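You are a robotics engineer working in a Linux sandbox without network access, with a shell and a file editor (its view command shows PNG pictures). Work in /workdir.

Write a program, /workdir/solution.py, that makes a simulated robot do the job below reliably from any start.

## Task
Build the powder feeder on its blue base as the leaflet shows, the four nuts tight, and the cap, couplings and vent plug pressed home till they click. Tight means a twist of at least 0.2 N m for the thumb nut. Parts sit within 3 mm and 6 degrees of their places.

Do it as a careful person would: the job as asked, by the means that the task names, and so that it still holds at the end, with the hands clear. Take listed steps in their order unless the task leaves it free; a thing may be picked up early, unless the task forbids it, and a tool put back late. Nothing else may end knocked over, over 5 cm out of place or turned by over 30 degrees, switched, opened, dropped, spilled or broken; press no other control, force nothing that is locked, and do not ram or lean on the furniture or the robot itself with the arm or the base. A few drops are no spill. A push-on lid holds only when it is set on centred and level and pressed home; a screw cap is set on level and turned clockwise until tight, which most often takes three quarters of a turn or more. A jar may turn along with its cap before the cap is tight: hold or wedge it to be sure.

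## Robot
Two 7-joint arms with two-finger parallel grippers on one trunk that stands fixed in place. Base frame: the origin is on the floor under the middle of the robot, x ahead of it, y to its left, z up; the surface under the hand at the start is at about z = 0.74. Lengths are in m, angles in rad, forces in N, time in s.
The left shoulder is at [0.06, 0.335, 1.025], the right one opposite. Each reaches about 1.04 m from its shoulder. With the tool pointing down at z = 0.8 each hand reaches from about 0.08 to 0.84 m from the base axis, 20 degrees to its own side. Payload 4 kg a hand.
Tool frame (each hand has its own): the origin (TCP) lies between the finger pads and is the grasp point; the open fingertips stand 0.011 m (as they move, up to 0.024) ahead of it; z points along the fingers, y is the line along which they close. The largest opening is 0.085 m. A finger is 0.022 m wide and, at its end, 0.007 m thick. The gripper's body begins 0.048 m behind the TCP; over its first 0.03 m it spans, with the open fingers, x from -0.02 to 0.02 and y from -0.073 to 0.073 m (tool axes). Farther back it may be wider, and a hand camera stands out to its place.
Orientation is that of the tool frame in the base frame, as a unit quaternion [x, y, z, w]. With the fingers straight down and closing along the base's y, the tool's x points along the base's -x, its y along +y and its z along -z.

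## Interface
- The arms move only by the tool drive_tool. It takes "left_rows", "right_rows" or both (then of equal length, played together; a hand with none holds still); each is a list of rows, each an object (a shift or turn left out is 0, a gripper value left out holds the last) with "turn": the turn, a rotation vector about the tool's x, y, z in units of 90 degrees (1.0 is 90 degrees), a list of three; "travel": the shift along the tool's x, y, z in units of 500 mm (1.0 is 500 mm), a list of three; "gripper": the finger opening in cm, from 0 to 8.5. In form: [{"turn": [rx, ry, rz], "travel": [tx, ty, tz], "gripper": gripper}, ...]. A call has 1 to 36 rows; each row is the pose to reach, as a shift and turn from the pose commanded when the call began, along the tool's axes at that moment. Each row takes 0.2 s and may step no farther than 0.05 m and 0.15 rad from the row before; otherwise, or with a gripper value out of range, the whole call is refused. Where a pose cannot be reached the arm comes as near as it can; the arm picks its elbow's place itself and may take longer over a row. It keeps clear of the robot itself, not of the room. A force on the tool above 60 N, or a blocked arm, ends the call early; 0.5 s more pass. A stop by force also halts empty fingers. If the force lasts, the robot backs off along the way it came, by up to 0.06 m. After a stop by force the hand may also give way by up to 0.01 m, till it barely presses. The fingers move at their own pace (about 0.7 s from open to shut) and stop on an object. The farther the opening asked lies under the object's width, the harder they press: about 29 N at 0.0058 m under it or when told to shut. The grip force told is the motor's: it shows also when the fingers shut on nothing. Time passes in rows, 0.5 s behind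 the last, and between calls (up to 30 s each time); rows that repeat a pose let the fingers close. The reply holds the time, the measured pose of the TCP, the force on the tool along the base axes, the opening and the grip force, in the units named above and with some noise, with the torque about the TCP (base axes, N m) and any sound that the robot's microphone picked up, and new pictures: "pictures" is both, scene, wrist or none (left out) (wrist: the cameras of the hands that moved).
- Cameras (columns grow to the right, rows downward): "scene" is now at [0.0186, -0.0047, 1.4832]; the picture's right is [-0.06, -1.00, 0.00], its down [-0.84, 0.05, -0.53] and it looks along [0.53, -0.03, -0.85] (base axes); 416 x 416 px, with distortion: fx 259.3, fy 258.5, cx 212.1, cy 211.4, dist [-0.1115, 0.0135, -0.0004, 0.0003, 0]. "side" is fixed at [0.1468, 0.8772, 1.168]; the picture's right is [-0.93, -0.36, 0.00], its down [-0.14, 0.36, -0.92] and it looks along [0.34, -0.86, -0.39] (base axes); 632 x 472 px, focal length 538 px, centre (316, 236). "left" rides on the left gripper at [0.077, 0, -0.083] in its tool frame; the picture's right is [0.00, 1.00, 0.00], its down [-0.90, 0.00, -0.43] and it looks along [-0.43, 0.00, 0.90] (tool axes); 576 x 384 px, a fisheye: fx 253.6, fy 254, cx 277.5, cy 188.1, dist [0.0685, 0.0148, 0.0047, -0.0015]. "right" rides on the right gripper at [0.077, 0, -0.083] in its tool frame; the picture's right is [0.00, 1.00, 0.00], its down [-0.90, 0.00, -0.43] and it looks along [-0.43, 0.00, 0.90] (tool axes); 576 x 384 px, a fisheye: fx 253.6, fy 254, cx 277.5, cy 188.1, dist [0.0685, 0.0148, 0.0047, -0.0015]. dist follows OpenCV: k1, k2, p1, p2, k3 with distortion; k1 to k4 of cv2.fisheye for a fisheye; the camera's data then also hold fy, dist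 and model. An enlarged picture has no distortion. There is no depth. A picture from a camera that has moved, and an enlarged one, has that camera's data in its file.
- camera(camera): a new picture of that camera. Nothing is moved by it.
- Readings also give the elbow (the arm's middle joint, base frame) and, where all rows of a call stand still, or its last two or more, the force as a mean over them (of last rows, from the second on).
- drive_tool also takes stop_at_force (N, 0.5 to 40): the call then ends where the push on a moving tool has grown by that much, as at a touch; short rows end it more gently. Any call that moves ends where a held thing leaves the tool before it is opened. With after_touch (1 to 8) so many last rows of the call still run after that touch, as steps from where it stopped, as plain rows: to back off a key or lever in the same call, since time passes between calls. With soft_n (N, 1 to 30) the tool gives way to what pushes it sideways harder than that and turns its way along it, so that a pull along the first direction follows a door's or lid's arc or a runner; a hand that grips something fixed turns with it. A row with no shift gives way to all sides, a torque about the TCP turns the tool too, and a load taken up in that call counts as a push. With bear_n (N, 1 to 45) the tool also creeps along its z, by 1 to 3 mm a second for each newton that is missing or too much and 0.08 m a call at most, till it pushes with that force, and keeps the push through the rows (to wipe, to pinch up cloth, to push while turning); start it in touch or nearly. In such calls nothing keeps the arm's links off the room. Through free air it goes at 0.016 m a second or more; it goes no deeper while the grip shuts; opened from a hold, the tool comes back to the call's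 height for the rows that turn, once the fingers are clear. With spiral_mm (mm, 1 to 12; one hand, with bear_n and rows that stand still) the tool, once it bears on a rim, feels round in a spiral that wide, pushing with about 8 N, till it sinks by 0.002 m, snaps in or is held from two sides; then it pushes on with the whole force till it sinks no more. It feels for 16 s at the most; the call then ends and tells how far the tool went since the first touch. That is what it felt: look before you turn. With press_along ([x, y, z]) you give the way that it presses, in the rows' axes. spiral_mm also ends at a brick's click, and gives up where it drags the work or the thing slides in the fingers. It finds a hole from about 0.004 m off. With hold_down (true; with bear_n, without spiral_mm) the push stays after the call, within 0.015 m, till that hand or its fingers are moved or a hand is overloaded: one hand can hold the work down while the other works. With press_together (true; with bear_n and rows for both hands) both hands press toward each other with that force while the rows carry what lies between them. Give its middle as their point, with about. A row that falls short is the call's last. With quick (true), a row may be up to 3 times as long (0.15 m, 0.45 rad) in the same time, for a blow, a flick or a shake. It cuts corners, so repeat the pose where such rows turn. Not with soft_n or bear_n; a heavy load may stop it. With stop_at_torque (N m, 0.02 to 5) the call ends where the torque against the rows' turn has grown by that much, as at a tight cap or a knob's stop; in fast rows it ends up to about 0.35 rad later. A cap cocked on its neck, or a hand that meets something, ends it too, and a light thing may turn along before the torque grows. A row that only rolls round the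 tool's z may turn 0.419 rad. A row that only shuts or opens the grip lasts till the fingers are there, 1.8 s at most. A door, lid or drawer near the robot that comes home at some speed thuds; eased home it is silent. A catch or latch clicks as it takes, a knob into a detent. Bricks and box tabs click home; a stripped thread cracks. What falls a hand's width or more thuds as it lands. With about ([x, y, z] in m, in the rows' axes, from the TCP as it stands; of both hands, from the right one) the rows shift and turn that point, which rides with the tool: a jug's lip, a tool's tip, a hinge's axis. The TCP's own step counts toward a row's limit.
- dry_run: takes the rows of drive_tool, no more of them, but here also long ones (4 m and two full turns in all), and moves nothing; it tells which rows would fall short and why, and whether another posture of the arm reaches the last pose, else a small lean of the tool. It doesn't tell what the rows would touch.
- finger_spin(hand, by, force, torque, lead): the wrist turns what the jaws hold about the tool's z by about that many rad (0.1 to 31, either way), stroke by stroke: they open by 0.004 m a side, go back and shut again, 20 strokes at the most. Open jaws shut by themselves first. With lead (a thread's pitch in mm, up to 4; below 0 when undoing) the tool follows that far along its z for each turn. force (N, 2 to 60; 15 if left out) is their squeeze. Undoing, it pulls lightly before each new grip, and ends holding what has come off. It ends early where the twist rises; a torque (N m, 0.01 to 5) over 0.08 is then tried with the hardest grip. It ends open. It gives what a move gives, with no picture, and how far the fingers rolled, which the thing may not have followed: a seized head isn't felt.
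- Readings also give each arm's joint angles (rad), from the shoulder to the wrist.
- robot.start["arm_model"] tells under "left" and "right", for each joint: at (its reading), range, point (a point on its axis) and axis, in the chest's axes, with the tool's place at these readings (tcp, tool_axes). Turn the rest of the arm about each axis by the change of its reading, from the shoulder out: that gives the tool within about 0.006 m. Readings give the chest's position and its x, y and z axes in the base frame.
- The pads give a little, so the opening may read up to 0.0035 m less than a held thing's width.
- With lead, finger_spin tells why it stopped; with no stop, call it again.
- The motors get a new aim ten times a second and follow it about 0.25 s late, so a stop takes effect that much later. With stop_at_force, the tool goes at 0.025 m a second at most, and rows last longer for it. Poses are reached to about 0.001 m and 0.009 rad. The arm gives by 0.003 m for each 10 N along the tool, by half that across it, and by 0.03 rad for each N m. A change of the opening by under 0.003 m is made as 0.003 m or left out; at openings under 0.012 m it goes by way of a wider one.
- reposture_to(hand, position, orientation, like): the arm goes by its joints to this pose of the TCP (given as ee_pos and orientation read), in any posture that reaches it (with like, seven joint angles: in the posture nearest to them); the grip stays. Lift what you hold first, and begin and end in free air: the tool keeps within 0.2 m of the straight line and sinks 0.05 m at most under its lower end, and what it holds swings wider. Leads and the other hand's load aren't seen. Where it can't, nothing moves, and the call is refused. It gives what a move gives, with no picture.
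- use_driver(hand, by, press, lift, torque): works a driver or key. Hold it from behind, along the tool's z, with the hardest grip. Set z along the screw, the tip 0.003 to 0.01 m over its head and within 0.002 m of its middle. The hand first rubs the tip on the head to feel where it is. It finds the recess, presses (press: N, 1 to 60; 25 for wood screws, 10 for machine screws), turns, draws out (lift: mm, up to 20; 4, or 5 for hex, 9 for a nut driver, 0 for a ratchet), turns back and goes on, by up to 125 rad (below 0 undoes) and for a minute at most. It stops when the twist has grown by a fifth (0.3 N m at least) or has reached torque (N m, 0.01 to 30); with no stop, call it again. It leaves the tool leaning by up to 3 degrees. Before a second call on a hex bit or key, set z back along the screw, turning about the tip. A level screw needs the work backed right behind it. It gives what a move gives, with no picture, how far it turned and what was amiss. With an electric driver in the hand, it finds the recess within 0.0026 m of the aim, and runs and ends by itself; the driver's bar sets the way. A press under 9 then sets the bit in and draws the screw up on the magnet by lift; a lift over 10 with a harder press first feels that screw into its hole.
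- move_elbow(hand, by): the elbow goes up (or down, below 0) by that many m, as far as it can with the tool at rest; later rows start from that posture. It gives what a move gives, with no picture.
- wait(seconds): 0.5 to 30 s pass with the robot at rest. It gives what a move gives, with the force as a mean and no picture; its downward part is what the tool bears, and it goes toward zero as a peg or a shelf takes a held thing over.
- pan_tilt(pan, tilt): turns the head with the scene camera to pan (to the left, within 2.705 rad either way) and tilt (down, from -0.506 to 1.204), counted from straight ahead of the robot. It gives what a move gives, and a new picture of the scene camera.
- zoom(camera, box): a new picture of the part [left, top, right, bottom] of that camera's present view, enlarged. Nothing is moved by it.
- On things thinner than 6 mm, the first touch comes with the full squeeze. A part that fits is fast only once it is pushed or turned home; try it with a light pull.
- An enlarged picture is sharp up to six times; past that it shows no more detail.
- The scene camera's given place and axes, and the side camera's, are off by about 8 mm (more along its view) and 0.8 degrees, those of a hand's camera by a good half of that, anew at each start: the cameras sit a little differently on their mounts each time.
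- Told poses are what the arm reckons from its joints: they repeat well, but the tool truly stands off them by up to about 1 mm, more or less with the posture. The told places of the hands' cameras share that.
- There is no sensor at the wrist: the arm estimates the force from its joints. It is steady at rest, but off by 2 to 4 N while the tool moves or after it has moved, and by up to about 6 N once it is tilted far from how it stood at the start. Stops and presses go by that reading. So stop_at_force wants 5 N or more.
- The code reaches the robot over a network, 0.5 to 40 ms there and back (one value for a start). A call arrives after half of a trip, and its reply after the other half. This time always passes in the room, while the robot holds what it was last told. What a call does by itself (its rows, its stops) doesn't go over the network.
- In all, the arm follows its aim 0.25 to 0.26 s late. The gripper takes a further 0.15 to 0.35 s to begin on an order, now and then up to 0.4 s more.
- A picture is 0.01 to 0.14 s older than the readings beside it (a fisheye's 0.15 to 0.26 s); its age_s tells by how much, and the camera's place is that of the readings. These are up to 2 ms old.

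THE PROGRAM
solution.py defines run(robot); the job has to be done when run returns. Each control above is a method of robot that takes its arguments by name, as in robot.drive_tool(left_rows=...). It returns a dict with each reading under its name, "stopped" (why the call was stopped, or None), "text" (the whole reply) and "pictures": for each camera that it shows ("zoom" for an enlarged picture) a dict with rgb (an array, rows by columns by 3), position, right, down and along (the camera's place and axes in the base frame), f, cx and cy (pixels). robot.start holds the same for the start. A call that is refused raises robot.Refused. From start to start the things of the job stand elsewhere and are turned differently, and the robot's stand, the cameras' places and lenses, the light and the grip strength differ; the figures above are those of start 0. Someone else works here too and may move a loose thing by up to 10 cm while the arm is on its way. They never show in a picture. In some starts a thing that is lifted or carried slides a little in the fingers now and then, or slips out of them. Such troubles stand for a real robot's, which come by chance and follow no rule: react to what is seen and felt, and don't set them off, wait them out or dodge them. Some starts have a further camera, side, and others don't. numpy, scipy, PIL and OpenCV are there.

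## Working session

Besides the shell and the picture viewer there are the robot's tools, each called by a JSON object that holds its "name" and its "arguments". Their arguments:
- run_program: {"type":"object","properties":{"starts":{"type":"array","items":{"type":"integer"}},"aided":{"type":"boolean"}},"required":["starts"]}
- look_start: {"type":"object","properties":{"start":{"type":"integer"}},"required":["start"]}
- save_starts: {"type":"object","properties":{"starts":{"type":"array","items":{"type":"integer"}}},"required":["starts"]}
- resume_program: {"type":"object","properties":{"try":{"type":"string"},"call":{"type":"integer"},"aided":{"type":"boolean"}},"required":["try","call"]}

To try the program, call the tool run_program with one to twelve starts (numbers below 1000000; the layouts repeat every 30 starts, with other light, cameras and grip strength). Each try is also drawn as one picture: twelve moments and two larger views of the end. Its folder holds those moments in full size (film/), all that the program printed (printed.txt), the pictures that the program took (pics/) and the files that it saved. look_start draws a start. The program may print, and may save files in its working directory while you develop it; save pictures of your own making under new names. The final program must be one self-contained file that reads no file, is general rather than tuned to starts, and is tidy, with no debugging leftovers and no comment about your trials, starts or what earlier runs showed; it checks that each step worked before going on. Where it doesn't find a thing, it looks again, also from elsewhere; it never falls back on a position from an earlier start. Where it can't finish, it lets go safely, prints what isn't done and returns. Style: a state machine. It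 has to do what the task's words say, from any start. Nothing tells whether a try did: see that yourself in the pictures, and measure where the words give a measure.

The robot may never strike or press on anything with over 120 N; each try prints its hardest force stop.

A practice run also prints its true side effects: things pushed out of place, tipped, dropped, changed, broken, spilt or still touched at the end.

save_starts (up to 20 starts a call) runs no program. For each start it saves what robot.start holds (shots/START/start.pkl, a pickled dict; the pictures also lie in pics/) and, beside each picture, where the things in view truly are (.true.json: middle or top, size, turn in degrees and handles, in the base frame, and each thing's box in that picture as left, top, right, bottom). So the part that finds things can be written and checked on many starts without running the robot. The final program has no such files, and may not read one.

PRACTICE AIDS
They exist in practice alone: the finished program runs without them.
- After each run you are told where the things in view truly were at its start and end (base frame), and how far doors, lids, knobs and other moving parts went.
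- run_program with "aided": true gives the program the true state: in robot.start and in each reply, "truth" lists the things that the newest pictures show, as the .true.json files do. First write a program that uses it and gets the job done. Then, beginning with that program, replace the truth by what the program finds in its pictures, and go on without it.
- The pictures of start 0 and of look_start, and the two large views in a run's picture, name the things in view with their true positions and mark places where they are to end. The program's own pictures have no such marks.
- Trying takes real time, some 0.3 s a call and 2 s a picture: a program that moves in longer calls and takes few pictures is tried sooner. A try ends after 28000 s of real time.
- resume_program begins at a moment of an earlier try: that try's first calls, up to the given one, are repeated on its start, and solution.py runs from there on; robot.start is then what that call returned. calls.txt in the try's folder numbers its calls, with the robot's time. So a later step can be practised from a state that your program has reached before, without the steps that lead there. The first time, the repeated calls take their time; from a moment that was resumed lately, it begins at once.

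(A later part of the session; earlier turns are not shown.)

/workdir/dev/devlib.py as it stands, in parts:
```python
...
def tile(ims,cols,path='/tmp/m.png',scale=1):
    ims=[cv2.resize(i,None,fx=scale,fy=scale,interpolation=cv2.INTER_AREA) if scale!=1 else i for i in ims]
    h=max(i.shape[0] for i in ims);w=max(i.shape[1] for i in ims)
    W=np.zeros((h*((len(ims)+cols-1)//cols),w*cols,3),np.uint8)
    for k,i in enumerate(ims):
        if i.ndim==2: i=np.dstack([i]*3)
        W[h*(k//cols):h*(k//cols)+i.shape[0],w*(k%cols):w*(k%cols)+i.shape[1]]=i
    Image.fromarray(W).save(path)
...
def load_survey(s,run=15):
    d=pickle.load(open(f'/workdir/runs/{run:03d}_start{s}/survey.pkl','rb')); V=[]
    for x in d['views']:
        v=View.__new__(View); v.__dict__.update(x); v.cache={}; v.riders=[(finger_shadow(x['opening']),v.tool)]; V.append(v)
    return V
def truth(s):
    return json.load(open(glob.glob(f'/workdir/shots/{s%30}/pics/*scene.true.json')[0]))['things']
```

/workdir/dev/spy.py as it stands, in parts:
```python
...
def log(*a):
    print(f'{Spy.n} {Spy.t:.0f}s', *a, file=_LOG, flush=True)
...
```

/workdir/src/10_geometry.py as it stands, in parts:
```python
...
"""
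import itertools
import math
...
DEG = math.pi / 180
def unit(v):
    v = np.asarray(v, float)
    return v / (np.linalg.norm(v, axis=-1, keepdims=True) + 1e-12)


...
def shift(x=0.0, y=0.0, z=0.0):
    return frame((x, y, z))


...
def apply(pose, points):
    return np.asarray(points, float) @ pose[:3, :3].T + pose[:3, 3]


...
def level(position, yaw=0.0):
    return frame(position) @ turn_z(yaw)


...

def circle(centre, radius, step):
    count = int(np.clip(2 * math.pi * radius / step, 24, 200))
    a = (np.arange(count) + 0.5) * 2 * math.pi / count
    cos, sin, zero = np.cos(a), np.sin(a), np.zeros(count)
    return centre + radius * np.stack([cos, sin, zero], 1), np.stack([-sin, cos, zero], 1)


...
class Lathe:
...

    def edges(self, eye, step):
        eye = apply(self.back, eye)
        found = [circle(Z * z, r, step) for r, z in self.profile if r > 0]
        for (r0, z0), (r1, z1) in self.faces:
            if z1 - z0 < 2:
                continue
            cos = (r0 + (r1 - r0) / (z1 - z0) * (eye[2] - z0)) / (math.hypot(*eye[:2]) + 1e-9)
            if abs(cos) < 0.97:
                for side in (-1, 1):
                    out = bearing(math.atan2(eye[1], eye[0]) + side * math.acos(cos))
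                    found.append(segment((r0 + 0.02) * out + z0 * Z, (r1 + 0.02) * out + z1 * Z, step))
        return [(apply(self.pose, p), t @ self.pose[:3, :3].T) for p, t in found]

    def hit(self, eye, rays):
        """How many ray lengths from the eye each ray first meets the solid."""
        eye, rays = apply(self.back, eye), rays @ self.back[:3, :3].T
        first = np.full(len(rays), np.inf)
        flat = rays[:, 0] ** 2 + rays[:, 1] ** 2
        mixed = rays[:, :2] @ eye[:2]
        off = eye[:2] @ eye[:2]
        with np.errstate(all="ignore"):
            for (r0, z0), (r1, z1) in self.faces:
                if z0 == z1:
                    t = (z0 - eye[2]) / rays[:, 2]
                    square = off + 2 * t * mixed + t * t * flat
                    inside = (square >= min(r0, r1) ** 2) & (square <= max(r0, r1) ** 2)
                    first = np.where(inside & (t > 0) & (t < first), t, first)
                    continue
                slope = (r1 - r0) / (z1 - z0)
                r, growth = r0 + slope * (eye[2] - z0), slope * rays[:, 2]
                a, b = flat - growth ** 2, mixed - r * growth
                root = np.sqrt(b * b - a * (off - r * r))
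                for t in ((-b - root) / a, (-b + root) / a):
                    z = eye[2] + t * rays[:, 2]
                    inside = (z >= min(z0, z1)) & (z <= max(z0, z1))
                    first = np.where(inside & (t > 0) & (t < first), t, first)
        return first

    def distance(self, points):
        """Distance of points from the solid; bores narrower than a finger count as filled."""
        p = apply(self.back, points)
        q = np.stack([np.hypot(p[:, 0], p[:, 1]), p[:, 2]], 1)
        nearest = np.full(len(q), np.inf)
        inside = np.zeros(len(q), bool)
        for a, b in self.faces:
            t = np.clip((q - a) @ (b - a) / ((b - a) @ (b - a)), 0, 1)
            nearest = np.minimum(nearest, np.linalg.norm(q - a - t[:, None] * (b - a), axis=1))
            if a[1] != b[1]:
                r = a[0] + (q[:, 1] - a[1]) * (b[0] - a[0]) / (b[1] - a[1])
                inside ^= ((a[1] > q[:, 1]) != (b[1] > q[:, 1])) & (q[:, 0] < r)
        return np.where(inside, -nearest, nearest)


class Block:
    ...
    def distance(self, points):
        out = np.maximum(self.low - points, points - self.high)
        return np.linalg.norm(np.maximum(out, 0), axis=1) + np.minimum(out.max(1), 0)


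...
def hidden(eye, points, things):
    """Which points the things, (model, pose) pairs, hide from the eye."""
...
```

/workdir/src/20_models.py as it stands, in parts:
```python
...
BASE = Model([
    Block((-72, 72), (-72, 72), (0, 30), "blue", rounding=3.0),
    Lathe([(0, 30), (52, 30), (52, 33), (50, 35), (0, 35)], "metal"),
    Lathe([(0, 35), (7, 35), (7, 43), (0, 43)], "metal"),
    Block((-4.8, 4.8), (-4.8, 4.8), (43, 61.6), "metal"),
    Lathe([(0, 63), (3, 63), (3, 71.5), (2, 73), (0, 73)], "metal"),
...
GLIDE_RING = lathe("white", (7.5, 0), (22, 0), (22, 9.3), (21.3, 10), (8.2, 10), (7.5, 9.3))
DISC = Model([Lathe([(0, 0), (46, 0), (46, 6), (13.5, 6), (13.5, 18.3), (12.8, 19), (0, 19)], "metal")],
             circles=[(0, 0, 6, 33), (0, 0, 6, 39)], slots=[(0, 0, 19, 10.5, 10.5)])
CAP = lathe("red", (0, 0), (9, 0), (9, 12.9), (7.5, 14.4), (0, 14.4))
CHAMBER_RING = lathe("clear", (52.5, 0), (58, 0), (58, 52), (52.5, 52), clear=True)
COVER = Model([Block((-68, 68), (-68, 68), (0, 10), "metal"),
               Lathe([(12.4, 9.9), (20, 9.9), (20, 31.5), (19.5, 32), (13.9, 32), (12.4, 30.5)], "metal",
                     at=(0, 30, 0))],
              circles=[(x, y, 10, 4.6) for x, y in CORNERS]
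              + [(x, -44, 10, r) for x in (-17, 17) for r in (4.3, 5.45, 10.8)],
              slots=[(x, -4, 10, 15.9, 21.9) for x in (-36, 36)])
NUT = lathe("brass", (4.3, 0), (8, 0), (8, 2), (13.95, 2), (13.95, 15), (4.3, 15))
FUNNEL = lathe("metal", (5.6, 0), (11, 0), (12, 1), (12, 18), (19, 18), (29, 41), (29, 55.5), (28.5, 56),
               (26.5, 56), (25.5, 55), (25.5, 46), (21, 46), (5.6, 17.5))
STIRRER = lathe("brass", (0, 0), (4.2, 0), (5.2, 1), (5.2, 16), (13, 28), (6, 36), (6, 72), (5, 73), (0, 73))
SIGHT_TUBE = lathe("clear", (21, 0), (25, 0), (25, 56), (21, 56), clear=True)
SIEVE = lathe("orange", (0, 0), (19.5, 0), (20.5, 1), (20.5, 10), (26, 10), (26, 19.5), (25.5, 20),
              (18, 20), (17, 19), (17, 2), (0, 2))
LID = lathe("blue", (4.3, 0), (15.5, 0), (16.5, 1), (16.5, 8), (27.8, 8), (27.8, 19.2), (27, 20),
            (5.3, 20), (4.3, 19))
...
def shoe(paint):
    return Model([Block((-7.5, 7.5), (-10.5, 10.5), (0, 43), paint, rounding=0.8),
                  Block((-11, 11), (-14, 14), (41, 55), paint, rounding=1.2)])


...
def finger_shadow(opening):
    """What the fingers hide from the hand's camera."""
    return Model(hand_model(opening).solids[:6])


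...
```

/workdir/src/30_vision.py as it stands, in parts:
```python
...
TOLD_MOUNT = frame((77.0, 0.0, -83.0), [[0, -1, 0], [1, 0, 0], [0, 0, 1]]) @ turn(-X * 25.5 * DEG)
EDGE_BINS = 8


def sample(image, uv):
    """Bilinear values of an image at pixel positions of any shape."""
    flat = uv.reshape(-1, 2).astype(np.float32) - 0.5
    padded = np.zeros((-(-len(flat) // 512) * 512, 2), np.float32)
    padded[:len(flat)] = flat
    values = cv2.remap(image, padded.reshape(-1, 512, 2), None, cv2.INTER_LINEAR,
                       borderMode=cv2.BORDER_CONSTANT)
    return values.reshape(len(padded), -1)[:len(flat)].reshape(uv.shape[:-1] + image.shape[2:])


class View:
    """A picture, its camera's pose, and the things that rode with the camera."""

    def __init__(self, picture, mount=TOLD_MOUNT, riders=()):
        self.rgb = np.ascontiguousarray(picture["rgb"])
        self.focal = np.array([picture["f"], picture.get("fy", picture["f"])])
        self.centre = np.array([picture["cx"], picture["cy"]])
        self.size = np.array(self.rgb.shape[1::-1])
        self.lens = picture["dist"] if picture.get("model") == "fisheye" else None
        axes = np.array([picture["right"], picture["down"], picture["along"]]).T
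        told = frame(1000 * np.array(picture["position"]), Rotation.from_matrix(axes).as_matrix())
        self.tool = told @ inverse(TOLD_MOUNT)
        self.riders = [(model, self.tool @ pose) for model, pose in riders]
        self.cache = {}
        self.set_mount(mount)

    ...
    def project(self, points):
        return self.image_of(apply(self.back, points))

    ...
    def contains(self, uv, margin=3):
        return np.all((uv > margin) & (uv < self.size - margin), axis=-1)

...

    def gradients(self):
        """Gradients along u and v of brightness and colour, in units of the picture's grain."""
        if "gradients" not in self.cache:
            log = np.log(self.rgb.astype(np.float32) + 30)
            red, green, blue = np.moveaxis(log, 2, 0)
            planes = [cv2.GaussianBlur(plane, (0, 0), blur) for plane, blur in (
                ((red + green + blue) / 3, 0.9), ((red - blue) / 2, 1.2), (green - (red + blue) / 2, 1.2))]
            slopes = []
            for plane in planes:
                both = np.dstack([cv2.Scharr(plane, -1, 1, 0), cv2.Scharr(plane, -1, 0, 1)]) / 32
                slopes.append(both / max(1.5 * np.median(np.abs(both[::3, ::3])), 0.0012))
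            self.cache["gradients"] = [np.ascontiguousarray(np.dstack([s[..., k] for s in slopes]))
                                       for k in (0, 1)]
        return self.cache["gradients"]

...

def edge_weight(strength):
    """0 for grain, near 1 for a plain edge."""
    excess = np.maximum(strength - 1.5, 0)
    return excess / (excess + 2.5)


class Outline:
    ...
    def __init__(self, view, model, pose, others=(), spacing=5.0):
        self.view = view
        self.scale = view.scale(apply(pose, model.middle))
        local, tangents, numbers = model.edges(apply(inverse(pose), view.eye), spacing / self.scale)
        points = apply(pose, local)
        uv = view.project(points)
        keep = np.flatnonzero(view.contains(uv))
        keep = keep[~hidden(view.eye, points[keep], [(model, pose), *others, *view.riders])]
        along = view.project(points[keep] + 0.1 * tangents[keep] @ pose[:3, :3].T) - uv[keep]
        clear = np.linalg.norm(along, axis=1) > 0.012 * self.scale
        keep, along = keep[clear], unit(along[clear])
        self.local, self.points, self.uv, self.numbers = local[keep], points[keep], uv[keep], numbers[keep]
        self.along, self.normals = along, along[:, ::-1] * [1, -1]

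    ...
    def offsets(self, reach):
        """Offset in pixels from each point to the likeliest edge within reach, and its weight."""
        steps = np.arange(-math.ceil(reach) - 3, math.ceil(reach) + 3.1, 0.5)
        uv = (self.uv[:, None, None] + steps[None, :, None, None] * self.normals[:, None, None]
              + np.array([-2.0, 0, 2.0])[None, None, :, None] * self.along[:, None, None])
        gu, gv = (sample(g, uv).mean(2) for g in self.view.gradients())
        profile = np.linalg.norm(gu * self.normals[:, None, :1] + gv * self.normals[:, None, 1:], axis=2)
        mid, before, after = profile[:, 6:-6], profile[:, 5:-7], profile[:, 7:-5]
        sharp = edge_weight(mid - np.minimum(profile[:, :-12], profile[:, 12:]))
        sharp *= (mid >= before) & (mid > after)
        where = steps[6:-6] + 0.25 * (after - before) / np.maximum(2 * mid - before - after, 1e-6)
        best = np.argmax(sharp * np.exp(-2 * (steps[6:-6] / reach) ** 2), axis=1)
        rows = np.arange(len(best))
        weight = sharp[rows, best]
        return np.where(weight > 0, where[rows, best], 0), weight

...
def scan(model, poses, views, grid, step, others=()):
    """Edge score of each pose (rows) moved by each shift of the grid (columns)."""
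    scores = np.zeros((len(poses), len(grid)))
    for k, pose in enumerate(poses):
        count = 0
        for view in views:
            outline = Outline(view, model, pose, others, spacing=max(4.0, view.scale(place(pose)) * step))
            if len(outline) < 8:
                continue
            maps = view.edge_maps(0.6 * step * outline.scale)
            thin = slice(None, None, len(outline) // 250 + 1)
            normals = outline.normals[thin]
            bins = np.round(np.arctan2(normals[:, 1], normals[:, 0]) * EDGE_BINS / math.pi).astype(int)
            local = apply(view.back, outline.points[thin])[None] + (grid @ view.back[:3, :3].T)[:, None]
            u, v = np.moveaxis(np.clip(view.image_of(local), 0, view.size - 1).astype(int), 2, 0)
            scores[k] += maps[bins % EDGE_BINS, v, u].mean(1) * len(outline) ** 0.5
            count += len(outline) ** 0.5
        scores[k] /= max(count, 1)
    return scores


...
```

View /tmp/m.png

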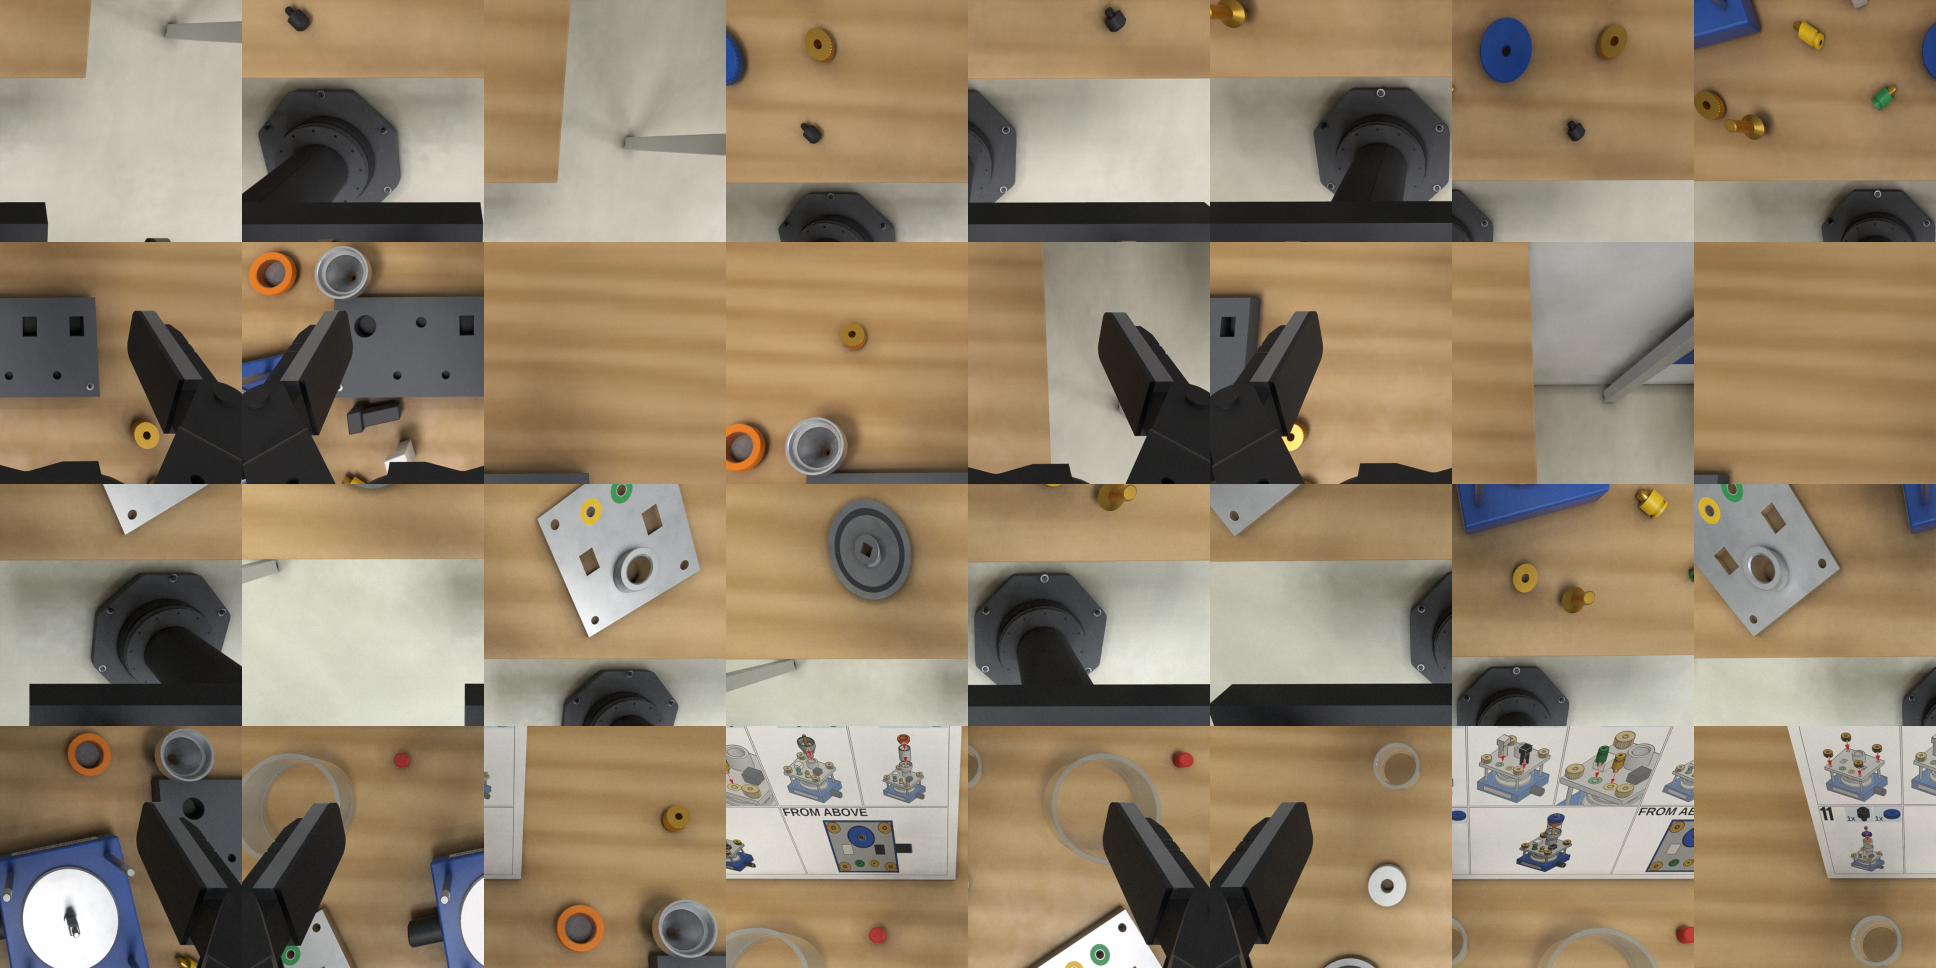

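View /tmp/m2.png

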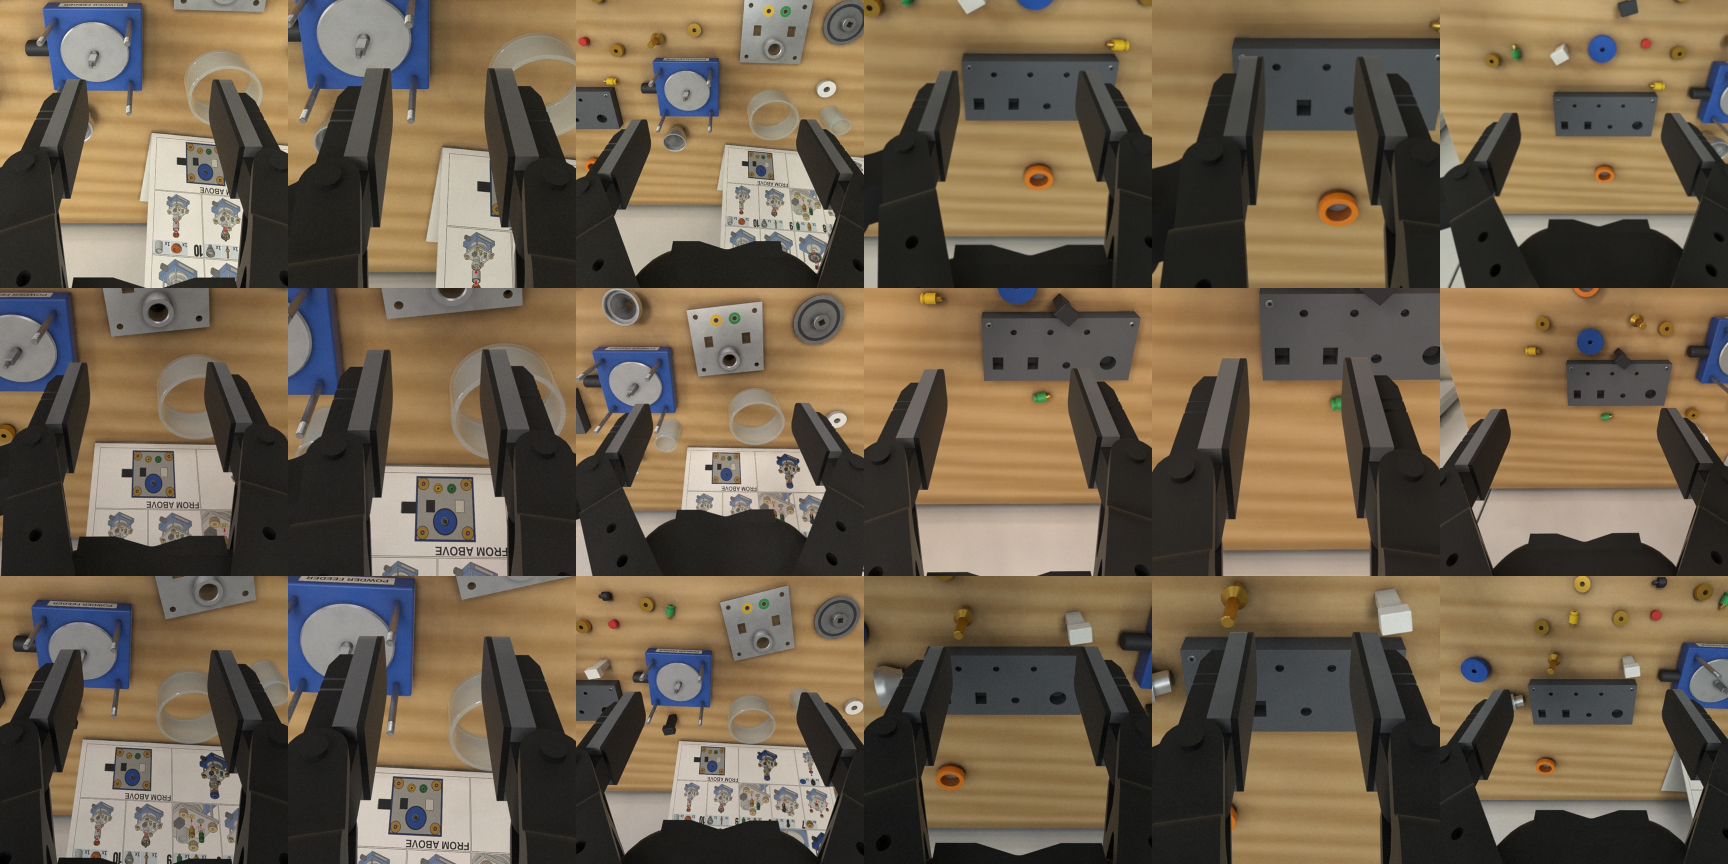

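```bash
cd /workdir && python - <<'E'
p='/workdir/src/10_geometry.py'; t=open(p).read()
t=t.replace('''    def hit(self, eye, rays):
        """How many ray lengths''','''    def surface(self, step):
        rings = [circle(Z * z, r, step, fewest=3)[0] for a, b in self.faces
                 for r, z in np.linspace(a, b, math.ceil(np.linalg.norm(b - a) / step), endpoint=False)]
        return apply(self.pose, np.vstack(rings))

    def hit(self, eye, rays):
        """How many ray lengths''')
t=t.replace('''def circle(centre, radius, step):
    count = int(np.clip(2 * math.pi * radius / step, 24, 200))''','''def circle(centre, radius, step, fewest=24):
    count = int(np.clip(2 * math.pi * radius / step, fewest, 200))''')
t=t.replace('''    def hit(self, eye, rays):
        with np.errstate(all="ignore"):
            a = (self.low''','''    def surface(self, step):
        ticks = [np.linspace(a, b, math.ceil((b - a) / step) + 1) for a, b in zip(self.low, self.high)]
        points = np.stack(np.meshgrid(*ticks), -1).reshape(-1, 3)
        return points[self.distance(points) > -0.01]

    def hit(self, eye, rays):
        with np.errstate(all="ignore"):
            a = (self.low''')
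t=t.replace('''    def edges(self, eye, step):
        """Points on the edges, their''','''    @functools.cached_property
    def skin(self):
        """Points all over the surface, and the paint at each."""
        step = np.clip(self.radius / 10, 2.5, 6)
        patches = [solid.surface(step) for solid in self.solids]
        paints = np.repeat([solid.paint for solid in self.solids], [len(patch) for patch in patches])
        return np.vstack(patches), paints

    def edges(self, eye, step):
        """Points on the edges, their''')
t=t.replace("import itertools","import functools\nimport itertools")
t=t.replace('"""Distance of points from the solid; bores narrower than a finger count as filled."""','"""Distance of points from the solid, below 0 inside it."""')
open(p,'w').write(t)
E
cat > /tmp/t4.py <<'E'
exec(open('/workdir/dev/devlib.py').read())
MOD={'feeder drive base':BASE,'glide ring':GLIDE_RING,'metering disc':DISC,'chamber ring':CHAMBER_RING,'chamber cover':COVER,'white spreader shoe':shoe('white'),'black suction shoe':shoe('black'),'hopper funnel':FUNNEL,'stirrer cone':STIRRER,'sight tube':SIGHT_TUBE,'powder sieve':SIEVE,'hopper lid':LID,'red hub cap':CAP,'thumb nut':NUT}
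def tpose(t):
    p=level((t['centre'][0]*1000,t['centre'][1]*1000,740),t['yaw']*DEG)
    return p@shift(x=-18) if 'base' in t['name'] else p
from collections import defaultdict
if __name__=='__main__':
  C=defaultdict(list)
  for s in (1,2,3,5,6,7,8,9,25):
    V=load_survey(s); T=[(t['name'],MOD[t['name']],tpose(t)) for t in truth(s)]
    W=[]
    for v in V:
        lg=np.log(cv2.GaussianBlur(v.rgb,(0,0),1.5).astype(np.float32)+8); f=np.dstack([lg[...,0]-lg[...,1],lg[...,2]-lg[...,1],lg[...,1]])
        m=(f[...,0]>.1)&(f[...,0]<.5)&(f[...,1]<-.25)&(f[...,1]>-.8)
        if m.mean()<.1: continue
        w=np.median(f[m],0); W.append(w); f=f-w
        C['wood'].append(f[m][::500])
        for n,mod,p in T:
            pts,paint=mod.skin; P=apply(p,pts); uv=v.project(P); k=v.contains(uv)
            if k.sum()<20: continue
            k[k]=~hidden(v.eye,P[k],[(m_,p_) for _,m_,p_ in T]+v.riders)
            k&=pts[:,2]>mod.high[2]*.2
            for pa in set(paint[k]): C[pa+' '+n].append(sample(f,uv[k&(paint==pa)]))
    W=np.array(W); h=len(W)//2; print(s,W[:h-2].mean(0),W[:h-2].std(0),W[h+2:].mean(0),W[h+2:].std(0))
  for k in sorted(C):
    x=np.vstack(C[k]); print(f'{k:30s}',*[np.percentile(x[:,i],(10,30,50,70,90)) for i in range(3)])
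E
python /tmp/t4.py
```

```text
1 [ 0.17 -0.35  4.94] [0.   0.01 0.06] [ 0.19 -0.37  4.95] [0.01 0.01 0.07]
2 [ 0.14 -0.31  5.11] [0.   0.02 0.06] [ 0.18 -0.31  5.  ] [0.01 0.02 0.06]
3 [ 0.25 -0.38  4.86] [0.01 0.01 0.06] [ 0.23 -0.36  4.81] [0.01 0.01 0.09]
5 [ 0.23 -0.38  5.06] [0.01 0.02 0.08] [ 0.22 -0.38  5.06] [0.01 0.02 0.09]
6 [ 0.28 -0.37  5.08] [0.01 0.02 0.09] [ 0.21 -0.35  5.03] [0.01 0.02 0.09]
7 [ 0.16 -0.32  4.96] [0.01 0.02 0.09] [ 0.22 -0.36  5.04] [0.01 0.02 0.08]
8 [ 0.23 -0.34  4.93] [0.   0.01 0.06] [ 0.22 -0.34  5.02] [0.01 0.01 0.05]
9 [ 0.19 -0.38  5.18] [0.01 0.02 0.05] [ 0.18 -0.39  4.96] [0.01 0.02 0.08]
25 [ 0.25 -0.37  5.01] [0.   0.02 0.06] [ 0.23 -0.35  4.99] [0.01 0.02 0.08]
black black suction shoe       [-0.19 -0.1  -0.06 -0.04 -0.01] [0.05 0.13 0.18 0.24 0.35] [-1.21 -1.   -0.84 -0.68 -0.26]
black feeder drive base        [-0.46 -0.2  -0.19 -0.17 -0.06] [0.17 0.32 0.34 0.36 0.78] [-1.21 -0.98 -0.82 -0.62 -0.4 ]
blue feeder drive base         [-0.54 -0.47 -0.39 -0.32 -0.12] [0.33 0.65 0.73 0.79 0.85] [-0.73 -0.53 -0.42 -0.29 -0.15]
blue hopper lid                [-0.7  -0.65 -0.6  -0.36 -0.07] [0.28 0.72 0.85 0.89 0.95] [-0.89 -0.52 -0.45 -0.36 -0.18]
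brass stirrer cone             [0.02 0.08 0.12 0.17 0.24] [-0.69 -0.57 -0.51 -0.42 -0.09] [-0.68 -0.56 -0.44 -0.29 -0.06]
brass thumb nut                [-0.08  0.02  0.04  0.06  0.19] [-0.6  -0.5  -0.4  -0.21  0.01] [-0.69 -0.44 -0.28 -0.1   0.28]
clear chamber ring             [-0.15 -0.12 -0.08 -0.05 -0.03] [0.03 0.08 0.13 0.19 0.25] [-0.12 -0.03  0.02  0.07  0.13]
clear sight tube               [-0.15 -0.12 -0.09 -0.06 -0.03] [0.04 0.09 0.15 0.19 0.24] [-0.14 -0.04  0.02  0.07  0.15]
metal chamber cover            [-0.21 -0.2  -0.19 -0.18 -0.06] [0.12 0.3  0.32 0.33 0.35] [-0.37  0.05  0.17  0.3   0.5 ]
metal feeder drive base        [-0.37 -0.23 -0.2  -0.19 -0.18] [0.3  0.32 0.34 0.44 0.71] [-0.66 -0.31  0.05  0.34  0.63]
metal hopper funnel            [-0.2  -0.19 -0.19 -0.16 -0.02] [0.07 0.29 0.31 0.33 0.35] [-0.63 -0.37 -0.19  0.02  0.2 ]
metal metering disc            [-0.21 -0.2  -0.19 -0.19 -0.13] [0.25 0.32 0.33 0.34 0.36] [-0.67 -0.24 -0.07  0.09  0.32]
orange powder sieve            [0.13 0.25 0.3  0.34 0.39] [-0.62 -0.44 -0.34 -0.17  0.01] [-0.78 -0.52 -0.31 -0.17 -0.07]
red red hub cap                [0.16 0.5  0.66 0.75 0.84] [-0.01  0.04  0.09  0.21  0.28] [-1.03 -0.86 -0.72 -0.52 -0.24]
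white glide ring               [-0.19 -0.18 -0.17 -0.13 -0.06] [0.13 0.24 0.28 0.3  0.31] [-0.22  0.1   0.33  0.4   0.45]
white white spreader shoe      [-0.19 -0.16 -0.13 -0.1  -0.04] [0.1  0.19 0.24 0.28 0.32] [-0.17  0.02  0.14  0.27  0.42]
wood                           [-0.02 -0.01  0.    0.01  0.02] [-0.04 -0.02  0.    0.01  0.04] [-0.17 -0.05  0.    0.04  0.1 ]
```

```bash
cd /workdir && python - <<'E'
p='/workdir/src/30_vision.py'; t=open(p).read()
a=t.index("    def gradients(self):"); b=t.index("def edge_weight")
t=t[:a]+'''    def shows(self, points, others=()):
        """Which points lie in the picture with nothing known before them."""
        seen = self.contains(self.project(points))
        seen[seen] = ~hidden(self.eye, points[seen], [*others, *self.riders])
        return seen

    @functools.cached_property
    def tints(self):
        """At a third of the size: logs of red over green, blue over green, and green."""
        log = np.log(cv2.resize(self.rgb, tuple(self.size // 3), interpolation=cv2.INTER_AREA) + np.float32(8))
        return np.dstack([log[..., 0] - log[..., 1], log[..., 2] - log[..., 1], log[..., 1]])

    def likeness(self, paint):
        """At a third of the size: how much each pixel looks like the paint."""
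        middle, spread = np.array(PAINTS[paint], np.float32)
        return 1 / (1 + (((self.tints - self.wood - middle) / spread) ** 2).sum(2) ** 3)

    @functools.lru_cache(maxsize=8)
    def gradients(self):
        """Gradients along u and v of brightness and colour, in 1/32 of the picture's grain."""
        log = np.log(self.rgb.astype(np.float32) + 30)
        red, green, blue = np.moveaxis(log, 2, 0)
        along_u, along_v = [], []
        for plane, blur in (((red + green + blue) / 3, 0.9), ((red - blue) / 2, 1.2),
                            (green - (red + blue) / 2, 1.2)):
            plane = cv2.GaussianBlur(plane, (0, 0), blur)
            du, dv = cv2.Scharr(plane, -1, 1, 0), cv2.Scharr(plane, -1, 0, 1)
            grain = max(0.75 * (np.median(np.abs(du[::5, ::5])) + np.median(np.abs(dv[::5, ::5]))), 0.038)
            along_u.append((32 / grain * du).astype(np.int16))
            along_v.append((32 / grain * dv).astype(np.int16))
        return cv2.merge(along_u), cv2.merge(along_v)

    @functools.cached_property
    def ridges(self):
        """The weight of the sharp edge at each pixel and the direction across it, both in bytes."""
        gu, gv = (g.astype(np.float32) / 32 for g in self.gradients())
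        uu, vv, uv = (np.einsum("ijk,ijk->ij", a, b) for a, b in ((gu, gu), (gv, gv), (gu, gv)))
        angle = 0.5 * np.arctan2(2 * uv, uu - vv)
        strength = np.sqrt((uu + vv + np.hypot(uu - vv, 2 * uv)) / 2)
        v, u = np.nonzero(strength > 1.5)
        at, across = np.stack([u, v], 1) + 0.5, np.stack([np.cos(angle[v, u]), np.sin(angle[v, u])], 1)
        weight = np.zeros(strength.shape, np.uint8)
        if len(at):
            near, far = ([sample(strength, at + side * gap * across) for side in (-1, 1)] for gap in (1, 3))
            here = strength[v, u]
            weight[v, u] = 255 * (here >= np.maximum(*near)) * edge_weight(here - np.minimum(*far))
        return weight, (angle % math.pi * 255.9 / math.pi).astype(np.uint8)

    @functools.lru_cache(maxsize=8)
    def edge_maps(self, blur):
        """For each edge direction, how close each pixel is to a sharp edge of that direction."""
        weight, angle = self.ridges
        disc = cv2.getStructuringElement(cv2.MORPH_ELLIPSE, (2 * blur + 1,) * 2)
        width = 256 // EDGE_BINS
        along = [np.abs((angle - np.uint8(k * width)).view(np.int8).astype(np.int16)) < 0.85 * width
                 for k in range(EDGE_BINS)]
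        return np.array([cv2.GaussianBlur(cv2.dilate(weight * mask, disc), (0, 0), 0.6 * blur) for mask in along])


'''+t[b:]
t=t.replace("        self.cache = {}\n","        self.wood = wood\n")
t=t.replace("def __init__(self, picture, mount=TOLD_MOUNT, riders=()):","def __init__(self, picture, mount=TOLD_MOUNT, riders=(), wood=None):")
t=t.replace("gu, gv = (sample(g, uv).mean(2) for g in self.view.gradients())","gu, gv = (sample(g, uv).mean(2) / 32 for g in self.view.gradients())")
t=t.replace("maps = view.edge_maps(0.6 * step * outline.scale)","maps = view.edge_maps(int(np.clip(round(0.6 * step * outline.scale), 1, 12)))")
t=t.replace("scores[k] /= max(count, 1)","scores[k] /= 255 * max(count, 1)")
t=t.replace('''EDGE_BINS = 8
''','''EDGE_BINS = 8

# Each paint's tint against that of the table, and how far it may stray.
PAINTS = {
    "wood": ((0.0, 0.0, -0.1), (0.08, 0.11, 0.6)),
    "blue": ((-0.55, 0.8, -0.45), (0.35, 0.33, 1.0)),
    "green": ((-0.65, 0.1, -0.3), (0.35, 0.3, 1.0)),
    "red": ((0.7, 0.1, -0.7), (0.4, 0.3, 1.0)),
    "orange": ((0.35, -0.4, -0.3), (0.2, 0.35, 1.0)),
    "yellow": ((-0.02, -0.75, 0.0), (0.17, 0.45, 0.8)),
    "brass": ((0.04, -0.5, -0.2), (0.2, 0.36, 1.1)),
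    "white": ((-0.17, 0.28, 0.25), (0.14, 0.19, 0.6)),
    "metal": ((-0.19, 0.32, 0.0), (0.14, 0.18, 1.0)),
    "slate": ((-0.22, 0.38, -0.7), (0.15, 0.2, 0.6)),
    "black": ((-0.12, 0.24, -1.2), (0.2, 0.28, 0.7)),
    "clear": ((-0.11, 0.17, 0.0), (0.11, 0.15, 0.5)),
}
''')
t=t.replace('''        keep = np.flatnonzero(view.contains(uv))
        keep = keep[~hidden(view.eye, points[keep], [(model, pose), *others, *view.riders])]
''','''        keep = np.flatnonzero(view.shows(points, [(model, pose), *others]))
''')
t+='''

def wood_tint(views):
    """The tint of the table top in one camera's pictures."""
    tints = np.vstack([view.tints[::4, ::4].reshape(-1, 3) for view in views])
    return np.median(tints[(np.abs(tints[:, 0] - 0.25) < 0.18) & (np.abs(tints[:, 1] + 0.42) < 0.22)], axis=0)


def paint_match(model, pose, views, others=()):
    """The share of a thing's visible surface that has the right colour."""
    local, paints = model.skin
    points, matches = apply(pose, local), [np.zeros(1)]
    for view in views:
        seen = view.shows(points, [(model, pose), *others])
        matches += [sample(view.likeness(paint), view.project(points[seen & (paints == paint)]) / 3)
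                    for paint in set(paints[seen])]
    return float(np.concatenate(matches).mean())
'''
open(p,'w').write(t)
p='/workdir/dev/devlib.py'; t=open(p).read()
t=t.replace("v.cache={}; v.riders=[(finger_shadow(x['opening']),v.tool)]; V.append(v)\n","v.riders=[(finger_shadow(x['opening']),v.tool)]; V.append(v)\n    for h in('left','right'):\n        W=[v for v in V if v.side==h]; w=wood_tint(W)\n        for v in W: v.wood=w\n")
t+='''
def mosaic(V,fn=lambda v:v.rgb,res=1.5,z=740,div=1):
    xx,yy=np.meshgrid(np.arange(1050,150,-res),np.arange(750,-750,-res),indexing='ij'); P=np.dstack([xx,yy,np.full_like(xx,z)]).reshape(-1,3)
    acc=None; ws=np.zeros(len(P))+1e-12
    for v in V:
        k=v.shows(P); d=unit(P[k]-v.eye); w=(-d[:,2])**40
        val=sample(fn(v),v.project(P[k])/div).reshape(k.sum(),-1)
        if acc is None: acc=np.zeros((len(P),val.shape[1]))
        acc[k]+=val*w[:,None]; ws[k]+=w
    return (acc/ws[:,None]).reshape(xx.shape+(-1,))
'''
open(p,'w').write(t)
E
cat > /tmp/t5.py <<'E'
exec(open('/workdir/dev/devlib.py').read())
ims=[]
col={'wood':(90,70,40),'blue':(0,0,255),'green':(0,255,0),'red':(255,0,0),'orange':(255,120,0),'yellow':(255,255,0),'brass':(160,160,0),'white':(255,255,255),'metal':(150,150,150),'slate':(60,80,110),'black':(120,0,120),'clear':(0,200,200)}
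def cls(v):
    L=np.dstack([v.likeness(p) for p in col]); return (np.array(list(col.values()))[L.argmax(2)]*(L.max(2)>.4)[...,None]).astype(np.uint8)
for s in (2,12,21):
    V=load_survey(s); ims+=[mosaic(V).astype(np.uint8),mosaic(V,cls,div=3).astype(np.uint8)]
tile(ims,2)
E
python /tmp/t5.py
```

```text
(no output)
```

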